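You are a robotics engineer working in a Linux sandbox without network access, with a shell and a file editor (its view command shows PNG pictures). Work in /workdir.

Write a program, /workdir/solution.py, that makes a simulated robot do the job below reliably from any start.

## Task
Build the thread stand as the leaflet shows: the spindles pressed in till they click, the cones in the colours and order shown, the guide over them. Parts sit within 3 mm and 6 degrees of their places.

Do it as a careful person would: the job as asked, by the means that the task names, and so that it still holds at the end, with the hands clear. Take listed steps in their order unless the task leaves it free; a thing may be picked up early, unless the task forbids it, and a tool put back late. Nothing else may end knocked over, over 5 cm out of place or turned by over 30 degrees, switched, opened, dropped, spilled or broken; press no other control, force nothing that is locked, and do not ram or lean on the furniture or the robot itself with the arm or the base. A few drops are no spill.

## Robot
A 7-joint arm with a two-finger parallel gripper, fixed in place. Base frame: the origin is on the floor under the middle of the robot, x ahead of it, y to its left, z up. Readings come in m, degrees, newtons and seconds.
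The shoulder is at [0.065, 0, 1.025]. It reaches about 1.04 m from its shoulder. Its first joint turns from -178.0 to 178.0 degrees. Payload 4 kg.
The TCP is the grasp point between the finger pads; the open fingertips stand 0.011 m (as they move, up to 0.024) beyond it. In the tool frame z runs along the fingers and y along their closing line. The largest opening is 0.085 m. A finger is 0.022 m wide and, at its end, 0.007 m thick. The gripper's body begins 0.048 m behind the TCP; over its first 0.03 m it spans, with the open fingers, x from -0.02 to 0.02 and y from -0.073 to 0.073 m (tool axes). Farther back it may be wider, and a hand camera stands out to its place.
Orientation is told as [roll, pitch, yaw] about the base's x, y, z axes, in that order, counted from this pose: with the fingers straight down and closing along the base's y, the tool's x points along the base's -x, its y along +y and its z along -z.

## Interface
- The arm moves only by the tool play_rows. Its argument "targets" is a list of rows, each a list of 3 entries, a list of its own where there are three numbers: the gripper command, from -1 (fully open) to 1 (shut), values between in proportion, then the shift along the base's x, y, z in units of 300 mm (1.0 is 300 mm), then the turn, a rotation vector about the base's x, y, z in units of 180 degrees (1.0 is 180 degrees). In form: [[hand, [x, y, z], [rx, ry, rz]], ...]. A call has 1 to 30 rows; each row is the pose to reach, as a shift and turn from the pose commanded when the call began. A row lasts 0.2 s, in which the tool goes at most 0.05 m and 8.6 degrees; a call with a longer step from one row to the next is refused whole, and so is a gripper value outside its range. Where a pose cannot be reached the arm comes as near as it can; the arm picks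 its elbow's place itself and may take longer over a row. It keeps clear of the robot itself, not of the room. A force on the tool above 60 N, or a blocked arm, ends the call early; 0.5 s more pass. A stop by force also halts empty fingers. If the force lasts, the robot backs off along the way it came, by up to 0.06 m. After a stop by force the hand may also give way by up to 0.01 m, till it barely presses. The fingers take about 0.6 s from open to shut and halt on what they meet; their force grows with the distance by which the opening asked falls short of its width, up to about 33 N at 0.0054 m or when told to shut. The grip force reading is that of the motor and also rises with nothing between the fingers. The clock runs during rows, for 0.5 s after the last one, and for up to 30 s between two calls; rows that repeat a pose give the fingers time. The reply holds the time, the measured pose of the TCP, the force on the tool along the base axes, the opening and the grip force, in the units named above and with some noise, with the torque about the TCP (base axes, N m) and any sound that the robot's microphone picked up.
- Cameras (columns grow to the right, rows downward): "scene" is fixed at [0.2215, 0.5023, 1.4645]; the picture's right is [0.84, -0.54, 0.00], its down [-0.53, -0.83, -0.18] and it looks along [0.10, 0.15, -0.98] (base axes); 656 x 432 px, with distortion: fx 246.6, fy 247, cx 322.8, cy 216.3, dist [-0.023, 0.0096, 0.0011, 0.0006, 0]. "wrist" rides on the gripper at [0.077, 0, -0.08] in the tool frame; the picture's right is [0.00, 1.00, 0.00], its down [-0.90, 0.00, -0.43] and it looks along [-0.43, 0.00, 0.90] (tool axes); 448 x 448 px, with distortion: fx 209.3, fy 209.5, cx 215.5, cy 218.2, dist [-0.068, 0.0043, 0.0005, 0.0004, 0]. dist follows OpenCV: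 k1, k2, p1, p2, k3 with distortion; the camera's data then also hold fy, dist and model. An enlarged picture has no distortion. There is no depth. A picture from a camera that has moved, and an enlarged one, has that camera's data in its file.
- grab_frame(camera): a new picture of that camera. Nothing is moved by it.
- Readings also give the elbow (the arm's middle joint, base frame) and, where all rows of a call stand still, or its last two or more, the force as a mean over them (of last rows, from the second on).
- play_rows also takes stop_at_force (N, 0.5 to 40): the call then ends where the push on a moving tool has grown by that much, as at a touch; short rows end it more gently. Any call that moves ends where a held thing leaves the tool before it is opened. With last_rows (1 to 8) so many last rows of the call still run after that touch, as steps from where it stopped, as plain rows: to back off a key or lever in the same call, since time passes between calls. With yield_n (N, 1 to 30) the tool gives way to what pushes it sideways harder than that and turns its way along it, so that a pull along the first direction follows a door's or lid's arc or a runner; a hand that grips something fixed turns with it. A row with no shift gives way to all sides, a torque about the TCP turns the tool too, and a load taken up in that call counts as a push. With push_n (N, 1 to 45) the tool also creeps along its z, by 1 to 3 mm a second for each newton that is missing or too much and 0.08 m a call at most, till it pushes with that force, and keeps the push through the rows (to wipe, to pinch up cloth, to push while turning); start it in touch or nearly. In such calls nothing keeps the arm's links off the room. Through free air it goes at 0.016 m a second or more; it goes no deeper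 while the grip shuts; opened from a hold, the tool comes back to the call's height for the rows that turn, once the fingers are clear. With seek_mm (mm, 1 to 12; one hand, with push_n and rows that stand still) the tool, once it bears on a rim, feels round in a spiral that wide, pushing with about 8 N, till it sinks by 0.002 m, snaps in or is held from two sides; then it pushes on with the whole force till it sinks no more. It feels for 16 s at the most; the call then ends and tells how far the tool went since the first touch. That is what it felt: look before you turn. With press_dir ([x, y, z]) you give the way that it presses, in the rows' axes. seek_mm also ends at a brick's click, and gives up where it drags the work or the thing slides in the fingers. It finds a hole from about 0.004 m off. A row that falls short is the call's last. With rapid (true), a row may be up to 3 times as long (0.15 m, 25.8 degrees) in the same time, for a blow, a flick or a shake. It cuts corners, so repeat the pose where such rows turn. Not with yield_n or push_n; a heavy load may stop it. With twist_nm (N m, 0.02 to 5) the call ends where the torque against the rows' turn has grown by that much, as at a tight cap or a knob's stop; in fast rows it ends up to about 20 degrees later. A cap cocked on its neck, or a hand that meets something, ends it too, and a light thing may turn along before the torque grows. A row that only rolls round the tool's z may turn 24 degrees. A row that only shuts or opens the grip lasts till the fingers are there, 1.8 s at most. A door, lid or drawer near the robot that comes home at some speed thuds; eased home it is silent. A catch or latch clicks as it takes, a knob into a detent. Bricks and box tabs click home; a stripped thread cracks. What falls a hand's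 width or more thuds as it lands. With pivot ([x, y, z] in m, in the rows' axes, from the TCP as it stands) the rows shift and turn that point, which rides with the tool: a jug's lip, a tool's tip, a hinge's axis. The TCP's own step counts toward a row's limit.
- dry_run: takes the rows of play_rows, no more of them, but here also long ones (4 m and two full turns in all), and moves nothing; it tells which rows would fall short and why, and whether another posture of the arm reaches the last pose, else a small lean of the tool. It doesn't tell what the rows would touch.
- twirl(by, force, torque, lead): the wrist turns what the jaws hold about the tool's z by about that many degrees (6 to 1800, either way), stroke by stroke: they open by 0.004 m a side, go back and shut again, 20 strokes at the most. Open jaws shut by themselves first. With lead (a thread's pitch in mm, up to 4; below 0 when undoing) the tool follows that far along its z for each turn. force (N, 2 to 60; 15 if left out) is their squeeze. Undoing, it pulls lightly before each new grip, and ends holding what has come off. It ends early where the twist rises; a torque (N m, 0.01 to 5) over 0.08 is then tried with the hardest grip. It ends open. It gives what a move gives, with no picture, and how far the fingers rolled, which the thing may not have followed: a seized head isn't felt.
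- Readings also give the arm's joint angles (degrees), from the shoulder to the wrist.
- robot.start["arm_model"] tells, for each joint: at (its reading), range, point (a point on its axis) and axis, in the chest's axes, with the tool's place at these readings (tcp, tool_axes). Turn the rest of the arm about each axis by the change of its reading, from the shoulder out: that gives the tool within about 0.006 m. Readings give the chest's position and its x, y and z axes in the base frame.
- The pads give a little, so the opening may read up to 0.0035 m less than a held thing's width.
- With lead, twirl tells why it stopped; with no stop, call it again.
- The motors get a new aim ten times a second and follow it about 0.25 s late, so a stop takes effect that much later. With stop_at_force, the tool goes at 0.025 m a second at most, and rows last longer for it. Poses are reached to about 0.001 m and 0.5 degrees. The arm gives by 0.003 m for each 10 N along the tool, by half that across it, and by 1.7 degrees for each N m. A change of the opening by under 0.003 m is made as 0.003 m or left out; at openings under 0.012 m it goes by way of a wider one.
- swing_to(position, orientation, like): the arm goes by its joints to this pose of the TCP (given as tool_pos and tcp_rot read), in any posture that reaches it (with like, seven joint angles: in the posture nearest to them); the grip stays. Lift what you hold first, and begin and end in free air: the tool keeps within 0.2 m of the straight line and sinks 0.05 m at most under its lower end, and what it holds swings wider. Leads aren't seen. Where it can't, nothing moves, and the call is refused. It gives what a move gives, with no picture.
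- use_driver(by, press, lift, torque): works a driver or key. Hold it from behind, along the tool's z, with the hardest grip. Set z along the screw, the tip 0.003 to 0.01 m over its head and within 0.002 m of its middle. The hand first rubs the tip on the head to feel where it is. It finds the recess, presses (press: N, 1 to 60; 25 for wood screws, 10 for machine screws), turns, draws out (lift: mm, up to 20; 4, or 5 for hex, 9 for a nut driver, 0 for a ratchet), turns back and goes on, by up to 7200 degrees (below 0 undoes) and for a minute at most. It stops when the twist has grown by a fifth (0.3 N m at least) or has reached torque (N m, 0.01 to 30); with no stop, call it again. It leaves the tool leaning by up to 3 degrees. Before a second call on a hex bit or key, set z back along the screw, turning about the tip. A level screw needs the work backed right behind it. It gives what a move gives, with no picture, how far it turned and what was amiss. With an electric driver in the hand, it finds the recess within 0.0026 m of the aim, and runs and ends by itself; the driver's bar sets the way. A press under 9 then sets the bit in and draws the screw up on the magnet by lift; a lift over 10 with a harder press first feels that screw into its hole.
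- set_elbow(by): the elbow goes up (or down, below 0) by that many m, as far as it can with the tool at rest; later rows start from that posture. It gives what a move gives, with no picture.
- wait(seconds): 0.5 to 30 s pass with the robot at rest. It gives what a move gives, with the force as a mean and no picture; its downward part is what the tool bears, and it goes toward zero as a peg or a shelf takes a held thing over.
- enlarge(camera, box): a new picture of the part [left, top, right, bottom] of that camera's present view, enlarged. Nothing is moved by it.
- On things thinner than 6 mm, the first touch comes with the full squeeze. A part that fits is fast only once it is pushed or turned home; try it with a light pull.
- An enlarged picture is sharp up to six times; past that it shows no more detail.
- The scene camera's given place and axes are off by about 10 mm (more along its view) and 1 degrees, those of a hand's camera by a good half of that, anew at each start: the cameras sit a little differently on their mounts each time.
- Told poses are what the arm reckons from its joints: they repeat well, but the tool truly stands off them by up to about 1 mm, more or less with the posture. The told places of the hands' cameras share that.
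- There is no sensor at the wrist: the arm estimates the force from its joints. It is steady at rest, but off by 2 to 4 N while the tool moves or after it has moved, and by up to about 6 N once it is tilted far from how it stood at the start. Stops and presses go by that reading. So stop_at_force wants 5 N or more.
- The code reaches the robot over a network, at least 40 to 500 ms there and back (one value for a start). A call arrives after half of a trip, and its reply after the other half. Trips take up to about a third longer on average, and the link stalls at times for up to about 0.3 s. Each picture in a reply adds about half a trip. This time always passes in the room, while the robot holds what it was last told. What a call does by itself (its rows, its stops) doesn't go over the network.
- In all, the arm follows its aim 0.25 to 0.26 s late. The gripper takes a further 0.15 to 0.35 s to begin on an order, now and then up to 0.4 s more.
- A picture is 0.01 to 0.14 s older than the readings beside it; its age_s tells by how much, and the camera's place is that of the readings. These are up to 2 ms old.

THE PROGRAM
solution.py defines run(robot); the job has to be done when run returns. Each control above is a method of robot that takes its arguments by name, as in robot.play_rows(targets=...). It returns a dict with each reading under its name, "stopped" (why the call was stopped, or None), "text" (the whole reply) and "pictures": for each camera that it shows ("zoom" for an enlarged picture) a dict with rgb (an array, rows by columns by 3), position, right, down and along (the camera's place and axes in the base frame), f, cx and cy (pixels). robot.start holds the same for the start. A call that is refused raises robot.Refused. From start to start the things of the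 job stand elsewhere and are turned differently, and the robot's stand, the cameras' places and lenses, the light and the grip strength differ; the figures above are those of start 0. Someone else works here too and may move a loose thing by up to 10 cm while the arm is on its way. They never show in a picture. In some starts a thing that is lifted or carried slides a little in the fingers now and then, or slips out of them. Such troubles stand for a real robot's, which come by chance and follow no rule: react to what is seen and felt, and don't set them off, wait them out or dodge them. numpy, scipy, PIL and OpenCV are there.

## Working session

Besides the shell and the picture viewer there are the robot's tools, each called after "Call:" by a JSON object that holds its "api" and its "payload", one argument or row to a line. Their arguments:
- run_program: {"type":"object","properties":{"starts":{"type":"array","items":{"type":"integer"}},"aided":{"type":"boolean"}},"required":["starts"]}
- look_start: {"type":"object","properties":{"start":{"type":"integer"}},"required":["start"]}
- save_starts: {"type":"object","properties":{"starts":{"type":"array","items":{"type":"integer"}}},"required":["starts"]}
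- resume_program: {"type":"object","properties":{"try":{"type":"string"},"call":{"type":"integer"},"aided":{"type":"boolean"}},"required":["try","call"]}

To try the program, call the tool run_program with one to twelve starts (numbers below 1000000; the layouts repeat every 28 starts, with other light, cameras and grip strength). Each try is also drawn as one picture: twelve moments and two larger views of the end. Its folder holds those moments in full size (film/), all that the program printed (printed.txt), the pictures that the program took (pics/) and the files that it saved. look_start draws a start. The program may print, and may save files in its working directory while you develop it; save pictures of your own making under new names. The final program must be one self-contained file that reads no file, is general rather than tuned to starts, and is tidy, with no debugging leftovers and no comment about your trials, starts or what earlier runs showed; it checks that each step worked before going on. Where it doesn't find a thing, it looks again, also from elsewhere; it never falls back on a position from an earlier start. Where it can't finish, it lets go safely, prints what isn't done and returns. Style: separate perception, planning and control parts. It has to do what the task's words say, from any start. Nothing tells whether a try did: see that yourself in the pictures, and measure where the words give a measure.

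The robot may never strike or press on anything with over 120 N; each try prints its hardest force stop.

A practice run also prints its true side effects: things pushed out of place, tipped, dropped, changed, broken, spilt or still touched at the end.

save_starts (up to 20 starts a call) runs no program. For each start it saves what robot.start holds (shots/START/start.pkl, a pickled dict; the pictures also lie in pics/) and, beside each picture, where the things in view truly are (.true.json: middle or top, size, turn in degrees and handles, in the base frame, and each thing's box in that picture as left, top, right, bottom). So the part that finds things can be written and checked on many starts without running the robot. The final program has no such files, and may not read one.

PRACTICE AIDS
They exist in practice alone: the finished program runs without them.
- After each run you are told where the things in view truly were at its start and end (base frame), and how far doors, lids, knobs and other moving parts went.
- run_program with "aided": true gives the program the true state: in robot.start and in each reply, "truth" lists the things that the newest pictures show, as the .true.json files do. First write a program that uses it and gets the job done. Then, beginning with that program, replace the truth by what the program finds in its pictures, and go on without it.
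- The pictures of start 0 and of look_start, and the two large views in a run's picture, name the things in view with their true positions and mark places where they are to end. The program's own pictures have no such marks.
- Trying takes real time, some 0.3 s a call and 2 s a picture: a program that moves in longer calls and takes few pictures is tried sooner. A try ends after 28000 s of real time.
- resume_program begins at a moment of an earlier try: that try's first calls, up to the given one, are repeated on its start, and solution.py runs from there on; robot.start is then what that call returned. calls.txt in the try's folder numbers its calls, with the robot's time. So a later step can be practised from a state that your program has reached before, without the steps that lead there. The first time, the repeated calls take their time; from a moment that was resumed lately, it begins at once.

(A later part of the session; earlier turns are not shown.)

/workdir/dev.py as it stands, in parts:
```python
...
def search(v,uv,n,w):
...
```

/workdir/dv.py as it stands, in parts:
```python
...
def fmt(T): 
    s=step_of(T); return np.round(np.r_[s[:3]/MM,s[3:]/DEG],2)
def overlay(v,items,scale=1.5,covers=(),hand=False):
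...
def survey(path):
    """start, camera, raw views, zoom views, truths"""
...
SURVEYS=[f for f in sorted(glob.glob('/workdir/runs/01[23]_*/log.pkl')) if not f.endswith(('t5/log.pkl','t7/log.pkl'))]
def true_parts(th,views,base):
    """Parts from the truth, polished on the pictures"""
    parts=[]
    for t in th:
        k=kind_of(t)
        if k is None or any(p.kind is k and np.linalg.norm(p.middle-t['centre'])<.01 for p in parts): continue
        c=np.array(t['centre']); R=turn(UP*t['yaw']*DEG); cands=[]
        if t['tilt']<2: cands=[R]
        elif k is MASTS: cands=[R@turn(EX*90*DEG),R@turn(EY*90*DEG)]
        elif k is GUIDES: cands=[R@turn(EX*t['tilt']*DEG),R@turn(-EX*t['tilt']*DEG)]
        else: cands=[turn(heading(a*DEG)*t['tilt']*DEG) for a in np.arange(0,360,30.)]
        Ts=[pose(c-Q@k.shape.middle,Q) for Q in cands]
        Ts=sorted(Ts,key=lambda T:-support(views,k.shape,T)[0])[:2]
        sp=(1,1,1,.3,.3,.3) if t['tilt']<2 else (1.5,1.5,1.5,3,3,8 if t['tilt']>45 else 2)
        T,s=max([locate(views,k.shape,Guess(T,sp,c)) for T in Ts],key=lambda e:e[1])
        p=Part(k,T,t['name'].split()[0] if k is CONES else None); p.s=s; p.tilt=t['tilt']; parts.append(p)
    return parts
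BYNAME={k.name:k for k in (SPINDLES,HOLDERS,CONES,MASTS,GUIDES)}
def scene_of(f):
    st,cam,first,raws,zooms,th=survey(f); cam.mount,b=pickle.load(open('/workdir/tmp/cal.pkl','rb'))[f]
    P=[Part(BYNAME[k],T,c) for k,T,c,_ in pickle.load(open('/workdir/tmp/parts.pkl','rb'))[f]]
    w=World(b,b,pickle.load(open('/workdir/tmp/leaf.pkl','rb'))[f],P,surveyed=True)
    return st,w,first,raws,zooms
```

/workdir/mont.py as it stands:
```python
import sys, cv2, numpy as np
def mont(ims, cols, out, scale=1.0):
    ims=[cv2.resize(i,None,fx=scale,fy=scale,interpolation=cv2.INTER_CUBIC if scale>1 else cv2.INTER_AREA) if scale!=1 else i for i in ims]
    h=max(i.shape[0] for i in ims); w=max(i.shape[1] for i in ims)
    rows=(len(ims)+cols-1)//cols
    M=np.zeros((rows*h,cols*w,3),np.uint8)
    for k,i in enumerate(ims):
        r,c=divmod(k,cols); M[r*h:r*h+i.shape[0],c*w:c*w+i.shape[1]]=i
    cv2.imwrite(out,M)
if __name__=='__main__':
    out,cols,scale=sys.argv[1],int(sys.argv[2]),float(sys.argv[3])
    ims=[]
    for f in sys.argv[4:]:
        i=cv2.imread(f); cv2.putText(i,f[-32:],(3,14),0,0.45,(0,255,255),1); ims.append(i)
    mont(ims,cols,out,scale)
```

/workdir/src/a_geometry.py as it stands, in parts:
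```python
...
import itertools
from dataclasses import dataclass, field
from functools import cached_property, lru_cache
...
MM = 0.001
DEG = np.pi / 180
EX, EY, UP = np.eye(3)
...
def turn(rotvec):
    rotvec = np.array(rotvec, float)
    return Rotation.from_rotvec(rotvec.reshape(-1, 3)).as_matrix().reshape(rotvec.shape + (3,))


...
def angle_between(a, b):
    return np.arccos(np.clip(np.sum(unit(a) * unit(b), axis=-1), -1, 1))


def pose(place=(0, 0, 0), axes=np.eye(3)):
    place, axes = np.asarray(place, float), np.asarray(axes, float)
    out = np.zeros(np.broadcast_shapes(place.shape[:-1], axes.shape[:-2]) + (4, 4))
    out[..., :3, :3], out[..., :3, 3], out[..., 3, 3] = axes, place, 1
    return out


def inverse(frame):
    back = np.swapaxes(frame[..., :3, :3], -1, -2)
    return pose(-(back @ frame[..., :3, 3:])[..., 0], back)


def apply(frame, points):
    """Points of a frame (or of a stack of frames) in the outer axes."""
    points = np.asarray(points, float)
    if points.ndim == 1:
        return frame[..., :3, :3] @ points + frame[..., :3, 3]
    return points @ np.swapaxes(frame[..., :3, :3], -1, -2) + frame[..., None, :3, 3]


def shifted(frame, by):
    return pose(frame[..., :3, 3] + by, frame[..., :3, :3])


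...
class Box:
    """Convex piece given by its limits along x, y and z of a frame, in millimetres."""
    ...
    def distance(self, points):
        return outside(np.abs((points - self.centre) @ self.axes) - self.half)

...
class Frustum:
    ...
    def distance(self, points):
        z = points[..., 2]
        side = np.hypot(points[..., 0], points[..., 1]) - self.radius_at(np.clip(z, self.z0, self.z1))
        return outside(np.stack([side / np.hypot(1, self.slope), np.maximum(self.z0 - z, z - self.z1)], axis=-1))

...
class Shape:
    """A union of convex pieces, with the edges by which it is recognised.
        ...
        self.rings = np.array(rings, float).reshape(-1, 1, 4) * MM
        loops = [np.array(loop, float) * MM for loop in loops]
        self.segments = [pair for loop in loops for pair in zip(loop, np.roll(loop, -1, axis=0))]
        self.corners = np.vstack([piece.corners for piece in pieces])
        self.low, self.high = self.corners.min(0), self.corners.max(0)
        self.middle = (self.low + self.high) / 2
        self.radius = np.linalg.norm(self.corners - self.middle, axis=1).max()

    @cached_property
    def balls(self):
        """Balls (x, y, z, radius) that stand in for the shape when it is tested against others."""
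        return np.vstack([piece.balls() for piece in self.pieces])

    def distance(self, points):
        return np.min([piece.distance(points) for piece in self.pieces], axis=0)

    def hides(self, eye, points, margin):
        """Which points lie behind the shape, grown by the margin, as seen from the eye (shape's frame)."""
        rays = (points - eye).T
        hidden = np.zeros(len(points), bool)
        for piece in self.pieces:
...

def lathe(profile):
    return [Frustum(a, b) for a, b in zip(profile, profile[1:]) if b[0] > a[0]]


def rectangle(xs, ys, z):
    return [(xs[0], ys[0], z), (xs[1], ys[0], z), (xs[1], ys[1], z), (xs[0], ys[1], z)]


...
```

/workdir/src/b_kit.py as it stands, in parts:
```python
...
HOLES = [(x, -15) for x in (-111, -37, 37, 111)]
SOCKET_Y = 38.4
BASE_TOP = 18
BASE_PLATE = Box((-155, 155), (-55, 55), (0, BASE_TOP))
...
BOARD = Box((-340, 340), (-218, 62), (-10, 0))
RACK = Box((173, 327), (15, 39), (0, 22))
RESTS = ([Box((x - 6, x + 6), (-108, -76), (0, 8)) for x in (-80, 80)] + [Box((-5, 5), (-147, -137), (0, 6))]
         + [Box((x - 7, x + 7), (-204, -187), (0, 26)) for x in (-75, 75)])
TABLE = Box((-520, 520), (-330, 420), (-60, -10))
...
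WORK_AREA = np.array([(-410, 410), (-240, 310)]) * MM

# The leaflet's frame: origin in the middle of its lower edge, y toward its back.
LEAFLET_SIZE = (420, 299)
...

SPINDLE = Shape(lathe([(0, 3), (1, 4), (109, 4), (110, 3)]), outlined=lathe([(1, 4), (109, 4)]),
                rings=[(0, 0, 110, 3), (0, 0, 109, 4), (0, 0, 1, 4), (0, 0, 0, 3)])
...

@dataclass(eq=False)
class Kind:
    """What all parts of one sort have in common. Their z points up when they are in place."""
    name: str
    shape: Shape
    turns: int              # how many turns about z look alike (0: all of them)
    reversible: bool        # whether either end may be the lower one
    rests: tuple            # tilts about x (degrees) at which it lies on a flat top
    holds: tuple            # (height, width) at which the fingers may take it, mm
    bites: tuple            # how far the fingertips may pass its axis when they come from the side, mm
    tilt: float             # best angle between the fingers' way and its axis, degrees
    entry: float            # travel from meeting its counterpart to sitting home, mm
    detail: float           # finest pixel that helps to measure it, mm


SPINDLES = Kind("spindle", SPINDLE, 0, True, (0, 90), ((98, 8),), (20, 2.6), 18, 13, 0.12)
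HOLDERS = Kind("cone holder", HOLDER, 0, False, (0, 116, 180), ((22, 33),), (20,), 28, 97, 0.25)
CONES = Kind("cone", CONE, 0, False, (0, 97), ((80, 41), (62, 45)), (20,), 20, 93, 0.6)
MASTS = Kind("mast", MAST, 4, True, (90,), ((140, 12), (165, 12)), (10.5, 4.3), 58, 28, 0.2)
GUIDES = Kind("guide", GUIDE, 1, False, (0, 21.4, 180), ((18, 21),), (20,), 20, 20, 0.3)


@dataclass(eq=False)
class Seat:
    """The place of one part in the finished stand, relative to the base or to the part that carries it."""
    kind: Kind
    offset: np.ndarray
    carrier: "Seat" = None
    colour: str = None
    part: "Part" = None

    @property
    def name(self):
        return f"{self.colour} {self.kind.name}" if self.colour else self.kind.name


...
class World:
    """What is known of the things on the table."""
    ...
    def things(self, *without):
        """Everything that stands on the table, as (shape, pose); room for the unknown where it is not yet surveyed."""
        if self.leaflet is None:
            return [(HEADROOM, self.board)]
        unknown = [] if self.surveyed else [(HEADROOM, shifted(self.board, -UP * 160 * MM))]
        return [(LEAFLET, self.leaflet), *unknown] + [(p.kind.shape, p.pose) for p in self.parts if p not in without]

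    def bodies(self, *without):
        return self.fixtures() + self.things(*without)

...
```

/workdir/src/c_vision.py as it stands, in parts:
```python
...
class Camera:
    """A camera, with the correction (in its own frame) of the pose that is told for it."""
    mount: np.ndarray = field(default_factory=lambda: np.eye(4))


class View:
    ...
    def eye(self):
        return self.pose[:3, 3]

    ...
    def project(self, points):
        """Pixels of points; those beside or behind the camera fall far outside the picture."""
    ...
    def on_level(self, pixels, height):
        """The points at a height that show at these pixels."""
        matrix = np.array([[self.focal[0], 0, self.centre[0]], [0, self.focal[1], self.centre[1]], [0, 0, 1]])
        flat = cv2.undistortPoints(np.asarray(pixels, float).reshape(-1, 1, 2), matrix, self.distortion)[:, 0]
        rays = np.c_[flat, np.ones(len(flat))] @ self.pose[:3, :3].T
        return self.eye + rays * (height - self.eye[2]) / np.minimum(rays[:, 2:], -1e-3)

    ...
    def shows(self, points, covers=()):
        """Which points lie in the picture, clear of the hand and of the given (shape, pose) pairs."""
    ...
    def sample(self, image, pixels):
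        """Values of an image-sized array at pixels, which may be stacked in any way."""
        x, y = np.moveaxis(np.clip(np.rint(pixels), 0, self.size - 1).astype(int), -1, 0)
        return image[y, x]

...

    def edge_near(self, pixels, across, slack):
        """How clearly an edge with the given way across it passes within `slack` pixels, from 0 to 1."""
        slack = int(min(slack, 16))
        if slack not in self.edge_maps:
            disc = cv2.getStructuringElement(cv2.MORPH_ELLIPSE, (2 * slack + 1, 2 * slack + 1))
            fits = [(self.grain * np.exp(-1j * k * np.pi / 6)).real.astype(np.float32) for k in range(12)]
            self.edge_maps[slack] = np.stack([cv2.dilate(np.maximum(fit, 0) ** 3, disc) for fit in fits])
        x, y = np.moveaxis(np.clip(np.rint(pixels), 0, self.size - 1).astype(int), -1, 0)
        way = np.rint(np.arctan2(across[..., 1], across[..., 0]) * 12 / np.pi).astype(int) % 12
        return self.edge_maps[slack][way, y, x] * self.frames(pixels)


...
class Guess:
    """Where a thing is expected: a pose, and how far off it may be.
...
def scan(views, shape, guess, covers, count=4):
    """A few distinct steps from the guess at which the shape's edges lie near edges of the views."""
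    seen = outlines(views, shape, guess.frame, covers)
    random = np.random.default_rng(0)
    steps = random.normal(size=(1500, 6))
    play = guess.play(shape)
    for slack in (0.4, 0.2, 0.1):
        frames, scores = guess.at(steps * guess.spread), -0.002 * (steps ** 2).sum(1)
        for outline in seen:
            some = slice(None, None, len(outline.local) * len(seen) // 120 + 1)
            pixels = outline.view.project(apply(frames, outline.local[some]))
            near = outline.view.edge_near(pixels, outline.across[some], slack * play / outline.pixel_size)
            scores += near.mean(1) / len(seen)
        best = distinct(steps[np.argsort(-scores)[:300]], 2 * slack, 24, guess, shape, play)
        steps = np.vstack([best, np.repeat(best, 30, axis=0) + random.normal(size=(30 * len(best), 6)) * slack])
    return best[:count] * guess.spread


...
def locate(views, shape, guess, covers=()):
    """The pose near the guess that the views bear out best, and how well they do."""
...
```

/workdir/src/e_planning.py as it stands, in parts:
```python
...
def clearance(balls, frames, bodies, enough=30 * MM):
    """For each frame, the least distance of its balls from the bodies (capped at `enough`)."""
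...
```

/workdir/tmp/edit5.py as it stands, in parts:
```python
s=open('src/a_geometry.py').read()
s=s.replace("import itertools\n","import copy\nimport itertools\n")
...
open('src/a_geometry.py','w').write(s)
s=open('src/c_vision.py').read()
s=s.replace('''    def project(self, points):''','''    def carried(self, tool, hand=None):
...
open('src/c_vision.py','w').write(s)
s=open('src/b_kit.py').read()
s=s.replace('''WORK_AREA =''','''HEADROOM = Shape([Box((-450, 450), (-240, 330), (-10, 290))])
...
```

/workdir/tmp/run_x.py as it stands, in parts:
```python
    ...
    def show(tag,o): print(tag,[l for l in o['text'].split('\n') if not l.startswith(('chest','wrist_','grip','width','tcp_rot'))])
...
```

View /workdir/tmp/m1.png

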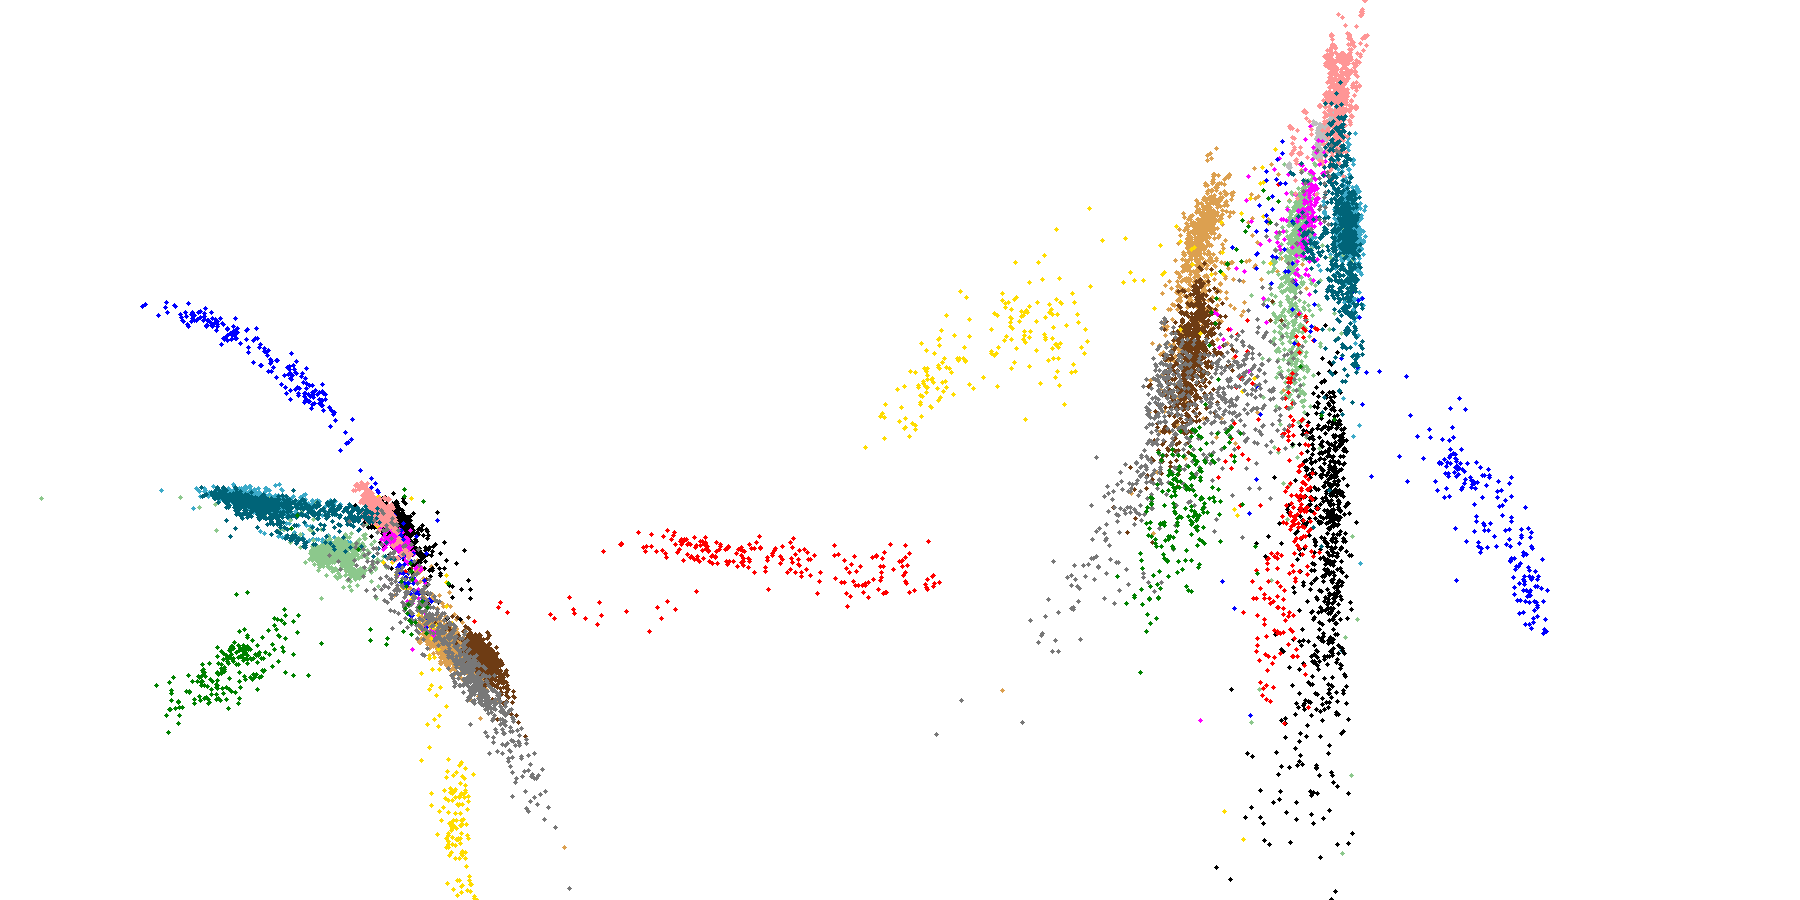

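```bash
cd /workdir && cat > tmp/edit6.py <<'E'
import re
g=open('src/a_geometry.py').read(); p=open('src/e_planning.py').read(); k=open('src/b_kit.py').read(); v=open('src/c_vision.py').read()
# move clearance and turn_about_z to geometry
m=re.search(r'def clearance\(.*?\n\n\n',p,re.S); cl=m.group(0); p=p.replace(cl,'')
m=re.search(r'def turn_about_z\(.*?\n\n\n',p,re.S); tz=m.group(0); p=p.replace(tz,'')
m=re.search(r'def blend\(.*?\n\n\n',g,re.S); g=g.replace(m.group(0),tz)
g=g.replace('def lathe(',cl+'def lathe(')
k=k[:k.index('# The leaflet\'s frame')]+'''# The leaflet's frame: origin in the middle of its lower edge, y toward its back. Its face has two rows of four panels.
LEAFLET_FACE = pose(axes=turn(EX * 60 * DEG))
LEAFLET = Shape([Box((-210, 210), (0, 299), (-5, 0), LEAFLET_FACE), Box((-210, 210), (0, 193), (-6, 0)),
                 Box((-150, 150), (95, 170), (0, 160))],
                loops=[apply(LEAFLET_FACE, rectangle(xs, ys, 0)) for xs, ys in
                       (((-210, 210), (0, 299)), ((-100, 0), (8, 138)), ((0, 100), (138, 268)))])
LEAFLET_FOOT = 4
CONE_PICTURES = [[(22, 63), (39, 58), (56, 53), (74, 47)], [(123, 216), (141, 211), (158, 206), (176, 201)]]

'''+k[k.index('SPINDLE = Shape'):]
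k=k.replace('RACK = Box((173, 327), (15, 39), (0, 22))\n','RACK = Box((173, 327), (15, 39), (0, 22))\nRACK_HOLES = [(185.2 + 43 * k, 27, 0) for k in range(4)]\n')
open('src/a_geometry.py','w').write(g); open('src/e_planning.py','w').write(p); open('src/b_kit.py','w').write(k)
E
python3 tmp/edit6.py && cat > tmp/t12.py <<'E'
from dv import *
cal=pickle.load(open('tmp/cal.pkl','rb')); ims=[]; out={}
for f in SURVEYS:
    st,cam,first,raws,zooms,th=survey(f); cam.mount,b=cal[f]; t0=time.time()
    G=b@pose([.03,.1,-.004])
    T,s=locate(raws,LEAFLET,Guess(G,(50,25,.5,.1,.1,4),G)); out[f]=T
    print(f[14:-8],fmt(inverse(b)@T),round(s,2),round(time.time()-t0,1))
    u,v=np.meshgrid(np.arange(-10,210,.5),np.arange(280,0,-.5))
    P=apply(T@LEAFLET_FACE,np.stack([u,v,0*u],-1).reshape(-1,3)*MM).reshape(*u.shape,3)
    V=zooms[0]; im=cv2.remap(V.rgb,V.project(P).astype(np.float32),None,cv2.INTER_CUBIC).clip(0,255).astype(np.uint8)[...,::-1].copy()
    for x,y in np.reshape(CONE_PICTURES,(-1,2)): cv2.rectangle(im,(int((x+10-3)*2),int((280-y-4)*2)),(int((x+10+3)*2),int((280-y+4)*2)),(0,255,0),1)
    cv2.line(im,(20,0),(20,600),(0,0,255)); cv2.line(im,(220,0),(220,600),(0,0,255))
    for y in (8,138,268): cv2.line(im,(0,(280-y)*2),(100,(280-y)*2),(0,0,255))
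    ims.append(im)
pickle.dump(out,open('tmp/leaf.pkl','wb'))
mont(ims[:8],4,'tmp/m1.png')
E
./py tmp/t12.py
```

```text
012_start0 [ 7.27 86.78 -4.51  0.13 -0.    0.72] 0.86 0.8
012_start18 [42.15 82.92 -3.26 -0.02  0.14 -0.65] 0.85 0.7
012_start22 [65.4  84.39 -3.98 -0.11 -0.02  1.4 ] 0.81 0.7
012_start6 [ 3.04 83.05 -4.51 -0.04 -0.02  1.68] 0.75 0.7
013_start1 [ 0.32 81.82 -4.7   0.25 -0.09  0.01] 0.84 0.7
013_start10 [71.8  87.1  -4.32  0.09  0.14 -0.4 ] 0.83 0.7
013_start11 [ 1.89 84.09 -4.21 -0.11  0.09  0.98] 0.82 0.7
013_start14 [16.78 83.15 -4.06 -0.03  0.17 -0.57] 0.84 0.8
013_start2 [ 1.54 82.38 -5.33  0.07  0.12  0.19] 0.81 0.7
013_start27 [ 7.77 86.99 -2.71 -0.02  0.08  0.31] 0.79 0.7
013_start3 [ 2.11 84.03 -4.17 -0.08 -0.02  0.98] 0.84 0.7
013_start4 [-3.42 85.95 -4.19  0.12  0.01 -2.27] 0.83 0.7
013_start8 [ 5.91 91.8  -3.08  0.01  0.12  0.47] 0.8 0.7
013_start9 [12.52 85.51 -4.35 -0.04  0.01  3.95] 0.78 0.7
```

View /workdir/tmp/m1.png

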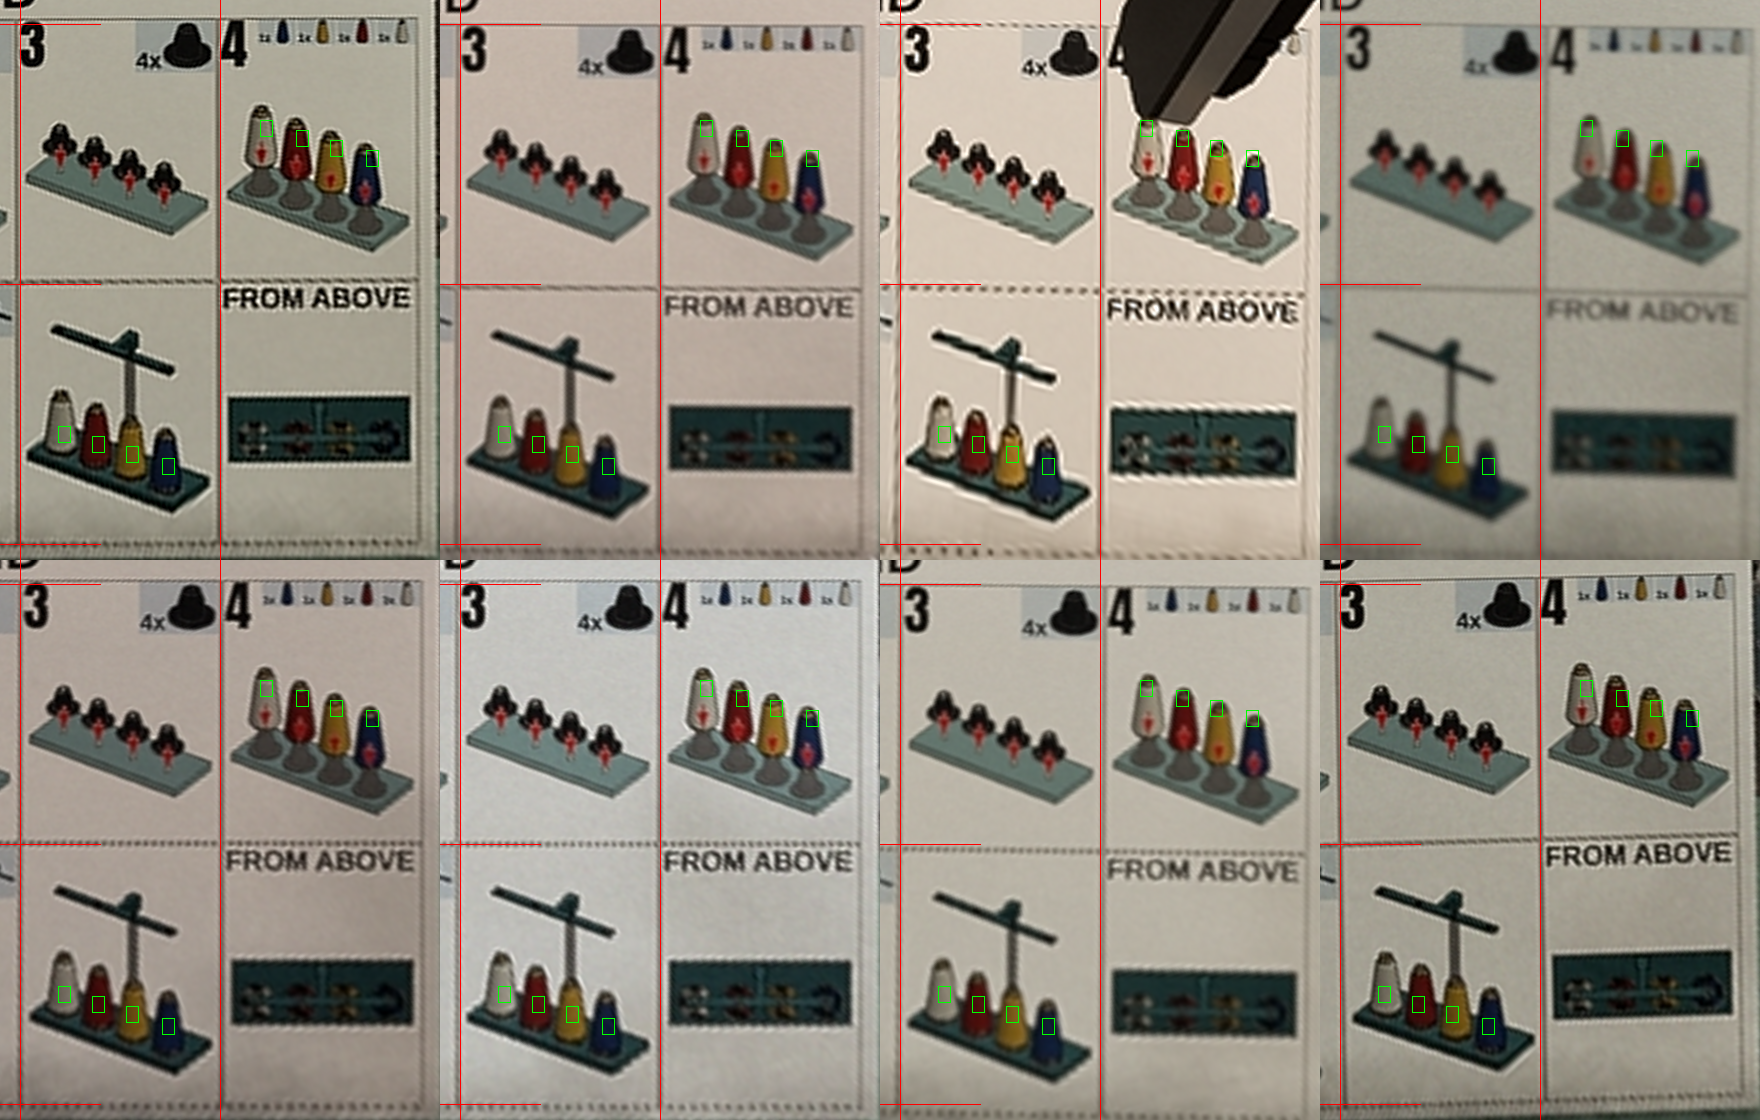

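```bash
cd /workdir && cat > tmp/edit7.py <<'E'
import re
k=open('src/b_kit.py').read(); v=open('src/c_vision.py').read()
a=k.index("# The leaflet's frame"); b=k.index('SPINDLE = Shape')
k=k[:a]+'''# The leaflet's frame: origin in the middle of its lower edge, y toward its back.
LEAFLET_FACE = pose(axes=turn(EX * 60 * DEG))
LEAFLET = Shape([Box((-210, 210), (0, 299), (-5, 0), LEAFLET_FACE), Box((-210, 210), (0, 193), (-6, 0)),
                 Box((-150, 150), (95, 170), (0, 160))],
                loops=[apply(LEAFLET_FACE, rectangle((-210, 210), (0, 299), 0))])
PICTURED_CONES = [(22, 63, 0), (39, 58, 0), (56, 53, 0), (74, 47, 0)]   # on its face, in the finished stand's picture

'''+k[b:]
k=k.replace('''    detail: float           # finest pixel that helps to measure it, mm
''','''    detail: float           # finest pixel that helps to measure it, mm
''')
k=k.replace('''@dataclass(eq=False)
class Seat:''','''CONE_COLOURS = ("white", "red", "yellow", "green", "blue")
KIT = ([(CONES, colour) for colour in CONE_COLOURS] + [(HOLDERS, "black")] * 4 + [(GUIDES, "teal"), (MASTS, "white")]
       + [(SPINDLES, "steel")] * 4)


@dataclass(eq=False)
class Seat:''').replace('''BITE''','BITE')
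k=k.replace('''20, 20, 0.3)


CONE_C''','''20, 20, 0.3)

CONE_C''')
a=k.index('@dataclass(eq=False)\nclass Seat:'); b=k.index('@dataclass\nclass World')
k=k[:a]+'''@dataclass(eq=False)
class Part:
    kind: Kind
    colour: str
    pose: np.ndarray

    @property
    def middle(self):
        return apply(self.pose, self.kind.shape.middle)


@dataclass(eq=False)
class Seat:
    """The place of one part in the finished stand, relative to the base or to the part that carries it."""
    kind: Kind
    colour: str
    offset: np.ndarray
    carrier: "Seat" = None
    part: Part = None

    @property
    def name(self):
        return f"{self.colour} {self.kind.name}"


def stand_seats(cone_colours):
    """All seats in the order of the leaflet's steps; the colours are those of the cones from left to right."""
    spindles = [Seat(SPINDLES, "steel", pose(np.array([x, y, 5]) * MM)) for x, y in HOLES]
    holders = [Seat(HOLDERS, "black", pose(UP * 13 * MM), spindle) for spindle in spindles]
    cones = [Seat(CONES, colour, pose(UP * 17 * MM), spindle) for spindle, colour in zip(spindles, cone_colours)]
    mast = Seat(MASTS, "white", pose(np.array([0, SOCKET_Y, BASE_TOP]) * MM))
    return spindles + holders + cones + [mast, Seat(GUIDES, "teal", pose(UP * 220 * MM), mast)]


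'''+k[b:]
k+='''
    def missing(self):
        """The parts of the kit whose place is unknown, as (kind, colour)."""
        return list((Counter(KIT) - Counter((part.kind, part.colour) for part in self.parts)).elements())

    def floor(self, points):
        """The height of the table, the board or the base under points."""
        heights = np.zeros(points.shape[:-1])
        for box, frame in ((TABLE, self.board), (BOARD, self.board), (BASE_PLATE, self.base)):
            local = apply(inverse(frame), points) - box.centre
            over = (np.abs(local) < box.half)[..., :2].all(-1) | (box is TABLE)
            heights[over] = frame[2, 3] + box.centre[2] + box.half[2]
        return heights
'''
v=v.replace('''    mount: np.ndarray = field(default_factory=lambda: np.eye(4))
''','''    mount: np.ndarray = field(default_factory=lambda: np.eye(4))
    white: np.ndarray = None
''').replace('''"""A camera, with the correction (in its own frame) of the pose that is told for it."""''','''"""A camera: the correction (in its own frame) of the pose that is told for it, and the logs of white paper in it."""''')
v=v.replace('''    for slack in (0.4, 0.2, 0.1):
''','''    for slack in 0.4 / 2 ** np.arange(max(3, np.log2(play / (3 * MM)))):
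''')
v=v.replace('''    def edge_near(self''','''    @cached_property
    def logs(self):
        return np.log(cv2.GaussianBlur(self.rgb, (0, 0), 0.8) + 6)

    def edge_near(self''')
open('src/b_kit.py','w').write(k); open('src/c_vision.py','w').write(v)
g=open('src/a_geometry.py').read().replace('from dataclasses','from collections import Counter\nfrom dataclasses'); open('src/a_geometry.py','w').write(g)
d=open('dv.py').read().replace("Part(k,T,t['name'].split()[0] if k is CONES else None)","Part(k,t['name'].split()[0] if k is CONES else dict(KIT)[k],T)").replace("Part(BYNAME[k],T,c)","Part(BYNAME[k],c or dict(KIT)[BYNAME[k]],T)"); open('dv.py','w').write(d)
E
python3 tmp/edit7.py && cat >> src/d_search.py <<'E'


# Colours against white paper: the logs of red over green, of blue over green and of the brightness.
PALETTE = [("wood", 0.17, -0.35, -0.4), ("wood", 0.25, -0.42, -0.9), ("table", -0.15, -0.07, -0.4),
           ("table", -0.17, -0.09, -0.9), ("teal", -0.36, 0.07, -0.35), ("black", 0.02, 0.0, -1.35),
           ("white", 0.02, -0.03, -0.15), ("red", 0.8, -0.1, -1.1), ("yellow", 0.2, -0.8, -0.7),
           ("green", -0.42, -0.36, -1.2), ("blue", -0.24, 0.38, -1.2)]


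def colour_names(logs):
    """The palette's nearest name for each colour, given as logs of its share of white."""
    weights = np.array([1, 1, 0.27], np.float32)
    seen = np.stack([logs[..., 0] - logs[..., 1], logs[..., 2] - logs[..., 1], logs.mean(-1)], axis=-1) * weights
    misses = [((seen - np.float32(colour) * weights) ** 2).sum(-1) for _, *colour in PALETTE]
    return np.array([name for name, *_ in PALETTE])[np.argmin(misses, axis=0)]


def find_leaflet(views, base):
    """The pose of the leaflet that stands behind the base; None if it doesn't show."""
    expected = base @ pose(np.array([30, 100, -4]) * MM)
    frame, borne = locate(views, LEAFLET, Guess(expected, (50, 25, 0.5, 0.1, 0.1, 4), expected))
    return frame if borne > 0.6 else None


def on_leaflet(leaflet, spots):
    return apply(leaflet @ LEAFLET_FACE, np.asarray(spots) * MM)


def paper_white(views, leaflet):
    """The logs of the colour of the leaflet's bare paper."""
    points = on_leaflet(leaflet, [(x, y, 0) for x in range(-200, 201, 10) for y in range(10, 291, 10)])
    logs = np.vstack([view.sample(view.logs, view.project(points[view.shows(points)])) for view in views])
    return np.median(logs[logs.mean(1) > np.median(logs.mean(1))], axis=0)


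def read_cone_order(view, leaflet):
    """The cones' colours from left to right in the leaflet's picture of the stand; None if they aren't clear."""
    white = paper_white([view], leaflet)
    patches = np.array(PICTURED_CONES)[:, None] + [(x, y, 0) for x in range(-3, 4) for y in range(-6, 7, 2)]
    readings = []
    for offset in itertools.product(range(-6, 7, 2), (-4, 0, 4), (0,)):
        points = on_leaflet(leaflet, patches + offset)
        if view.shows(points).all():
            names = colour_names(view.sample(view.logs, view.project(points)) - white)
            shares = np.array([(names == colour).mean(1) for colour in CONE_COLOURS])
            readings.append((shares.max(0).min(), [CONE_COLOURS[i] for i in shares.argmax(0)]))
    clear, order = max(readings, default=(0, []))
    return order if clear > 0.7 and len(set(order)) == len(HOLES) else None


@lru_cache(maxsize=None)
def rest_pattern(kind, tilt):
    """A part lying on the origin at a tilt: its pose, points inside it (the first near its middle), points beside it."""
    shape, axes = kind.shape, turn(EX * tilt * DEG)
    frame = pose(np.r_[-(axes @ shape.middle)[:2], -(shape.corners @ axes[2]).min()], axes)
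    cloud = np.random.default_rng(0).uniform(shape.low - 14 * MM, shape.high + 14 * MM, (30000, 3))
    depth = shape.distance(cloud)
    inside = apply(frame, cloud[depth < -1.5 * MM][:200])
    anchor = inside[np.linalg.norm(inside - inside.mean(0), axis=1).argmin()]
    beside = apply(frame, cloud[(6 * MM < depth) & (depth < 14 * MM)][:400])
    back = inverse(frame)
    beside = beside[~shape.hides(apply(back, UP * 10), apply(back, beside - UP * 0.3), 5 * MM)]
    centred = -anchor * (1, 1, 0)
    return shifted(frame, centred), np.vstack([anchor, inside[:19]]) + centred, beside[:14] + centred


class Search:
    """Finds parts that rest on the table, by their colours and then by their edges in a few views."""
    PITCH = 6 * MM

    def __init__(self, views, world):
        self.views, self.world = views, world
        self.names = [colour_names(view.logs - view.camera.white) for view in views]
        self.clear = [self.clear_pixels(view) for view in views]

    def clear_pixels(self, view):
        """Where a view shows the table past the hand and the leaflet."""
        columns, rows = np.meshgrid(*(np.arange(4, size, 8) for size in view.size))
        points = view.on_level(np.stack([columns, rows], axis=-1), self.world.board[2, 3] + 20 * MM)
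        shown = view.shows(points, [(LEAFLET, self.world.leaflet)]).reshape(rows.shape).astype(np.uint8)
        return cv2.resize(cv2.erode(shown, np.ones((2, 2))), tuple(view.size), interpolation=cv2.INTER_NEAREST)

    def tints(self, colour):
        """For each view, how much its pixels look like the colour; steel mirrors what is round it, in dark streaks."""
        if colour != "steel":
            return [cv2.GaussianBlur(np.float32(names == colour), (0, 0), 1) for names in self.names]
        tints = []
        for view in self.views:
            side = 2 * int(8 * MM * view.focal[0] / (view.eye[2] - self.world.board[2, 3])) + 1
            dips = cv2.morphologyEx(view.logs, cv2.MORPH_BLACKHAT, np.ones((side, side))).mean(-1)
            tints.append(np.clip(dips / 0.3, 0, 1))
        return tints

    def share(self, tints, points):
        """How much the views show a colour at sets of points (along the last axis but one)."""
        total, count = 0, 0.25 * points.shape[-2]
        for view, tint, clear in zip(self.views, tints, self.clear):
            pixels = view.project(points)
            shown = view.sample(clear, pixels) * view.frames(pixels)
            total, count = total + (view.sample(tint, pixels) * shown).sum(-1), count + shown.sum(-1)
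        return total / count

    def likely_poses(self, kind, tints, tilt, grid):
        """Poses at one tilt that the colours speak for, with their scores, the best first."""
        frame, inside, beside = rest_pattern(kind, tilt)
        here = self.share(tints, (grid + inside[0])[..., None, :])
        side = int(2 * kind.shape.radius / self.PITCH)
        here *= 1 - 0.5 * cv2.blur(here, (side, side))
        count = 1 if kind.turns == 0 and tilt % 180 == 0 else 24 if kind.shape.radius < 45 * MM else 60
        spots = grid.reshape(-1, 3)[np.argsort(-here.ravel())[:min(15000 // count, (here > 0.25).sum())]]
        frames = pose(spots[:, None], turn(np.arange(count)[:, None] * UP * 2 * np.pi / count)).reshape(-1, 4, 4)
        scores = self.share(tints, apply(frames, inside)) - 0.7 * self.share(tints, apply(frames, beside))
        order = np.argsort(-scores)[:(scores > 0.2).sum()]
        return frames[order] @ frame, scores[order]

    def grid(self, area):
        """Points on the table, the board and the base within limits along the board's x and y."""
        xs, ys = np.meshgrid(*(np.arange(*limits, self.PITCH) for limits in area))
        points = apply(self.world.board, np.stack([xs, ys, 0 * xs], axis=-1))
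        points[..., 2] = self.world.floor(points) + 3 * MM
        return points

    def is_free(self, kind, frame):
        return clearance(kind.shape.balls, frame, self.world.things()) > -6 * MM

    def find(self, kind, colour, count, area=WORK_AREA):
        """Adds up to so many parts of a kind and colour to the world."""
        tints, grid, found = self.tints(colour), self.grid(area), []
        for tilt in kind.rests:
            frames, scores = self.likely_poses(kind, tints, tilt, grid)
            for _ in range(count + 2):
                if len(frames):
                    middles = apply(frames, kind.shape.middle)
                    if self.is_free(kind, frames[0]):
                        guess = Guess(frames[0], (5, 5, 6, 6, 6, 5), middles[0])
                        frame, borne = locate(self.views, kind.shape, guess, self.world.bodies())
                        found.append((borne, scores[0], frame))
                    apart = np.linalg.norm(middles - middles[0], axis=1) > 30 * MM
                    frames, scores = frames[apart], scores[apart]
        for borne, score, frame in sorted(found, key=lambda entry: -entry[0] - 0.5 * entry[1]):
            if count and borne > 0.45 and self.is_free(kind, frame):
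                self.world.parts.append(Part(kind, colour, frame))
                self.world.parts[-1].dbg = (borne, score)
                count -= 1
E
cat > tmp/t15.py <<'E'
from dv import *
for f in SURVEYS[int(sys.argv[1]):int(sys.argv[2])]:
    st,w0,first,raws,zooms=scene_of(f); t0=time.time()
    lf=find_leaflet(raws,w0.base); first.camera.white=paper_white(raws,lf)
    print(f[14:-8],fmt(inverse(w0.base)@lf)[[0,1,5]],[read_cone_order(z,lf) for z in zooms[:1]],[read_cone_order(z,lf) is not None for z in zooms+raws],'%.1fs'%(time.time()-t0))
    w=World(w0.base,w0.base,lf,surveyed=True); s=Search(raws,w); tt=[]
    for (k,c),n in Counter(KIT).items():
        t0=time.time(); s.find(k,c,n); tt.append(time.time()-t0)
    txt=[]
    for p in w.parts:
        q=min([q for q in w0.parts if q.kind is p.kind and q.colour==p.colour],key=lambda q:np.linalg.norm(q.middle-p.middle))
        ang=angle_between(p.pose[:3,2],q.pose[:3,2])/DEG
        if p.kind.reversible: ang=min(ang,180-ang)
        e=np.linalg.norm(q.middle-p.middle)/MM
        txt.append('%s%s %.2f/%.2f %.0f,%.0f'%('!!' if e>4 or ang>5 else '',p.colour[:2]+p.kind.name[0],*p.dbg,e,ang))
    print('   ',' | '.join(txt),'MISSING' if w.missing() else '',[(k.name,c) for k,c in w.missing()],'%.0fs'%sum(tt))
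E
./py tmp/t15.py 0 7 > tmp/o1 & ./py tmp/t15.py 7 14 > tmp/o2; wait; cat tmp/o1 tmp/o2
```

```text
012_start0 [ 5.86 87.22  1.09] [['white', 'red', 'yellow', 'blue']] [True, True, True, True, True, True, True] 1.2s
    whc 0.78/0.69 0,0 | rec 0.68/0.75 2,2 | yec 0.85/0.64 1,0 | grc 0.79/0.48 0,0 | blc 0.91/0.66 0,0 | blc 0.88/0.81 0,0 | blc 0.83/0.92 0,0 | blc 0.83/0.89 0,0 | blc 0.85/0.80 0,0 | whm 0.90/0.90 0,1 | !!sts 0.93/0.75 54,89 | sts 0.64/0.62 0,0 | sts 0.68/0.53 1,1 | sts 0.62/0.63 0,0 MISSING [('guide', 'teal')] 17s
012_start18 [39.9  81.85 -1.26] [['white', 'red', 'yellow', 'blue']] [True, True, True, True, True, True, True] 1.3s
    !!whc 0.59/0.66 4,5 | rec 0.90/0.67 1,1 | yec 0.77/0.57 1,1 | grc 0.79/0.48 1,1 | blc 0.90/0.61 1,0 | blc 0.91/0.85 1,0 | blc 0.84/0.85 1,2 | blc 0.83/0.88 1,0 | blc 0.79/0.92 1,1 | teg 0.67/0.69 0,0 | whm 0.89/0.91 0,0 | !!sts 0.65/0.78 56,87 | !!sts 0.64/0.72 312,90 | !!sts 0.74/0.51 33,11 | sts 0.68/0.61 3,4  [] 18s
012_start22 [63.09 82.98  0.42] [['white', 'red', 'yellow', 'blue']] [True, True, True, True, True, True, False] 1.0s
    whc 0.69/0.67 0,0 | rec 0.86/0.77 0,0 | yec 0.82/0.77 0,0 | grc 0.71/0.34 1,0 | blc 0.90/0.70 1,0 | blc 0.84/0.84 0,0 | blc 0.84/0.80 1,1 | blc 0.78/0.83 0,0 | blc 0.79/0.78 1,0 | whm 0.86/0.91 0,0 | !!sts 0.84/0.62 53,89 | sts 0.64/0.61 1,1 | !!sts 0.47/0.67 244,90 | sts 0.56/0.46 1,0 MISSING [('guide', 'teal')] 18s
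012_start6 [ 0.07 81.13 -0.02] [['white', 'red', 'yellow', 'blue']] [True, True, True, True, False, True, True] 1.2s
    yec 0.69/0.54 1,1 | grc 0.66/0.41 3,1 | blc 0.86/0.60 3,0 | blc 0.89/0.80 1,1 | blc 0.80/0.88 3,0 | blc 0.83/0.83 2,0 | blc 0.78/0.86 2,1 | teg 0.68/0.65 0,0 | whm 0.88/0.89 1,0 | !!sts 0.80/0.75 50,86 | sts 0.66/0.56 2,2 | !!sts 0.58/0.72 116,88 | !!sts 0.55/0.67 325,89 MISSING [('cone', 'white'), ('cone', 'red')] 17s
013_start1 [ 0.16 81.83 -0.02] [['white', 'red', 'yellow', 'blue']] [True, True, True, True, False, True, True] 1.0s
    whc 0.66/0.62 1,0 | rec 0.86/0.71 2,0 | yec 0.76/0.55 3,2 | grc 0.84/0.52 1,0 | blc 0.90/0.60 1,0 | blc 0.89/0.83 0,0 | blc 0.83/0.91 0,0 | blc 0.81/0.91 0,0 | !!blc 0.75/0.86 26,174 | teg 0.71/0.65 0,0 | whm 0.90/0.90 0,0 | !!sts 0.71/0.77 54,89 | !!sts 0.61/0.74 270,88 | !!sts 0.61/0.71 245,87 | sts 0.64/0.59 2,1  [] 17s
013_start10 [70.11 86.63 -0.5 ] [['white', 'red', 'yellow', 'blue']] [True, True, True, True, False, True, True] 1.0s
    rec 0.87/0.72 1,1 | yec 0.72/0.57 1,1 | grc 0.86/0.53 0,0 | blc 0.88/0.53 0,0 | blc 0.91/0.80 0,0 | blc 0.77/0.88 0,0 | blc 0.78/0.87 0,0 | blc 0.80/0.80 1,0 | whm 0.86/0.91 0,0 | sts 0.66/0.64 1,0 | sts 0.64/0.60 0,0 | !!sts 0.60/0.63 6,0 | sts 0.58/0.59 3,2 MISSING [('cone', 'white'), ('guide', 'teal')] 17s
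013_start11 [ 0.4  81.64  0.03] [['white', 'red', 'yellow', 'blue']] [True, True, True, True, False, True, True] 1.1s
    whc 0.69/0.66 2,0 | rec 0.86/0.69 2,1 | !!yec 0.72/0.55 4,4 | grc 0.83/0.55 1,1 | blc 0.89/0.55 1,0 | blc 0.90/0.82 1,0 | blc 0.90/0.79 2,0 | blc 0.81/0.88 1,0 | blc 0.78/0.88 1,1 | whm 0.88/0.90 0,0 | !!sts 0.94/0.74 53,90 | !!sts 0.55/0.68 113,90 | sts 0.62/0.53 2,1 | sts 0.57/0.61 2,0 MISSING [('guide', 'teal')] 19s
013_start14 [19.06 82.6   0.92] [['white', 'red', 'yellow', 'blue']] [True, True, True, True, True, True, True] 1.3s
    rec 0.92/0.65 1,0 | yec 0.83/0.62 0,0 | grc 0.90/0.56 0,0 | blc 0.89/0.58 0,0 | blc 0.83/0.90 0,0 | blc 0.87/0.81 1,0 | blc 0.79/0.84 0,0 | !!blc 0.66/0.83 24,164 | whm 0.89/0.91 0,0 | !!sts 0.93/0.73 55,90 | !!sts 0.60/0.75 238,90 | !!sts 0.56/0.75 324,90 | sts 0.65/0.49 0,0 MISSING [('cone', 'white'), ('guide', 'teal')] 16s
013_start2 [ 0.16 81.74  0.02] [['white', 'red', 'yellow', 'blue']] [True, True, True, True, False, True, True] 1.2s
    whc 0.75/0.68 1,0 | rec 0.86/0.68 1,1 | yec 0.76/0.54 0,0 | grc 0.89/0.56 1,1 | blc 0.87/0.59 1,0 | blc 0.89/0.86 2,1 | blc 0.89/0.76 0,0 | blc 0.80/0.87 0,0 | blc 0.80/0.82 1,0 | whm 0.87/0.88 0,0 | !!sts 0.95/0.71 56,89 | !!sts 0.77/0.69 268,90 | !!sts 0.63/0.63 103,90 | sts 0.61/0.59 0,0 MISSING [('guide', 'teal')] 17s
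013_start27 [ 5.29 85.46 -0.14] [['white', 'red', 'yellow', 'blue']] [True, True, True, True, False, True, True] 1.1s
    yec 0.75/0.63 3,1 | grc 0.78/0.55 0,0 | blc 0.86/0.53 1,1 | blc 0.79/0.78 2,2 | blc 0.75/0.86 1,1 | blc 0.78/0.76 0,0 | blc 0.78/0.68 1,0 | teg 0.68/0.58 0,0 | whm 0.87/0.89 0,0 | !!sts 0.89/0.78 51,88 | !!sts 0.54/0.72 235,89 | !!sts 0.55/0.65 120,89 | !!sts 0.45/0.76 280,87 MISSING [('cone', 'white'), ('cone', 'red')] 18s
013_start3 [-0.18 81.72 -0.03] [['white', 'red', 'yellow', 'blue']] [True, True, True, True, False, True, True] 1.1s
    whc 0.72/0.68 0,1 | !!rec 0.79/0.71 7,1 | yec 0.81/0.50 0,1 | grc 0.85/0.50 1,0 | blc 0.88/0.57 2,1 | blc 0.83/0.89 1,1 | blc 0.81/0.88 1,0 | blc 0.79/0.89 1,0 | blc 0.81/0.82 2,0 | teg 0.72/0.64 0,0 | whm 0.91/0.91 1,0 | !!sts 0.72/0.76 54,90 | sts 0.68/0.64 3,1 | sts 0.71/0.56 0,1 | !!sts 0.60/0.72 238,89  [] 16s
013_start4 [-0.67 86.56 -1.51] [['white', 'red', 'yellow', 'blue']] [True, True, True, True, False, True, True] 1.0s
    whc 0.77/0.63 0,0 | rec 0.85/0.70 1,0 | yec 0.63/0.50 1,0 | grc 0.86/0.56 1,1 | blc 0.91/0.64 0,0 | blc 0.82/0.84 0,0 | blc 0.80/0.85 0,0 | blc 0.80/0.76 0,0 | blc 0.79/0.66 1,1 | whm 0.88/0.90 0,0 | !!sts 0.95/0.74 52,89 | sts 0.62/0.55 1,0 | sts 0.60/0.55 2,0 | sts 0.60/0.55 1,0 MISSING [('guide', 'teal')] 17s
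013_start8 [ 3.55 89.92 -0.32] [['white', 'red', 'yellow', 'blue']] [True, True, True, True, True, True, True] 1.1s
    rec 0.87/0.69 1,0 | yec 0.69/0.44 1,1 | grc 0.81/0.54 2,0 | blc 0.91/0.58 1,0 | blc 0.85/0.84 2,0 | blc 0.86/0.79 1,0 | blc 0.76/0.90 1,1 | !!blc 0.67/0.83 18,172 | whm 0.89/0.91 1,1 | !!sts 0.86/0.77 50,89 | !!sts 0.66/0.43 34,12 | !!sts 0.52/0.69 272,88 | sts 0.61/0.44 1,1 MISSING [('cone', 'white'), ('guide', 'teal')] 18s
013_start9 [ 8.25 84.05  1.57] [['white', 'red', 'yellow', 'blue']] [True, True, True, True, True, True, True] 1.1s
    whc 0.70/0.69 1,0 | rec 0.75/0.75 0,1 | yec 0.73/0.56 4,4 | grc 0.89/0.51 1,1 | blc 0.88/0.58 0,0 | blc 0.83/0.90 0,0 | blc 0.81/0.87 0,0 | blc 0.79/0.88 0,0 | blc 0.73/0.75 1,0 | whm 0.85/0.84 0,0 | !!sts 0.98/0.73 55,90 | sts 0.66/0.46 0,0 | sts 0.59/0.57 0,0 | sts 0.58/0.52 0,0 MISSING [('guide', 'teal')] 19s
```

```bash
cd /workdir && cat > tmp/t16.py <<'E'
from dv import *
cols=dict(wood=(80,160,220),teal=(200,170,60),table=(140,200,140),white=(255,255,255),red=(0,0,255),yellow=(0,255,255),green=(0,130,0),blue=(255,0,0),black=(0,0,0))
ims=[]
for f in (SURVEYS[3],SURVEYS[7]):
    st,w0,first,raws,zooms=scene_of(f)
    first.camera.white=paper_white(raws,w0.leaflet); s=Search(raws,w0)
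    ims+=[overlay(v,[(p.kind.shape,p.pose) for p in w0.parts if p.kind is CONES],.85) for v in raws]
    for n,c in zip(s.names,s.clear):
        im=np.zeros(n.shape+(3,),np.uint8)
        for k,col in cols.items(): im[n==k]=col
        im[c==0]=im[c==0]//3+(60,0,60); ims.append(cv2.resize(im,None,fx=.85,fy=.85))
mont(ims,5,'tmp/m1.png')
E
./py tmp/t16.py
```

```text
(no output)
```

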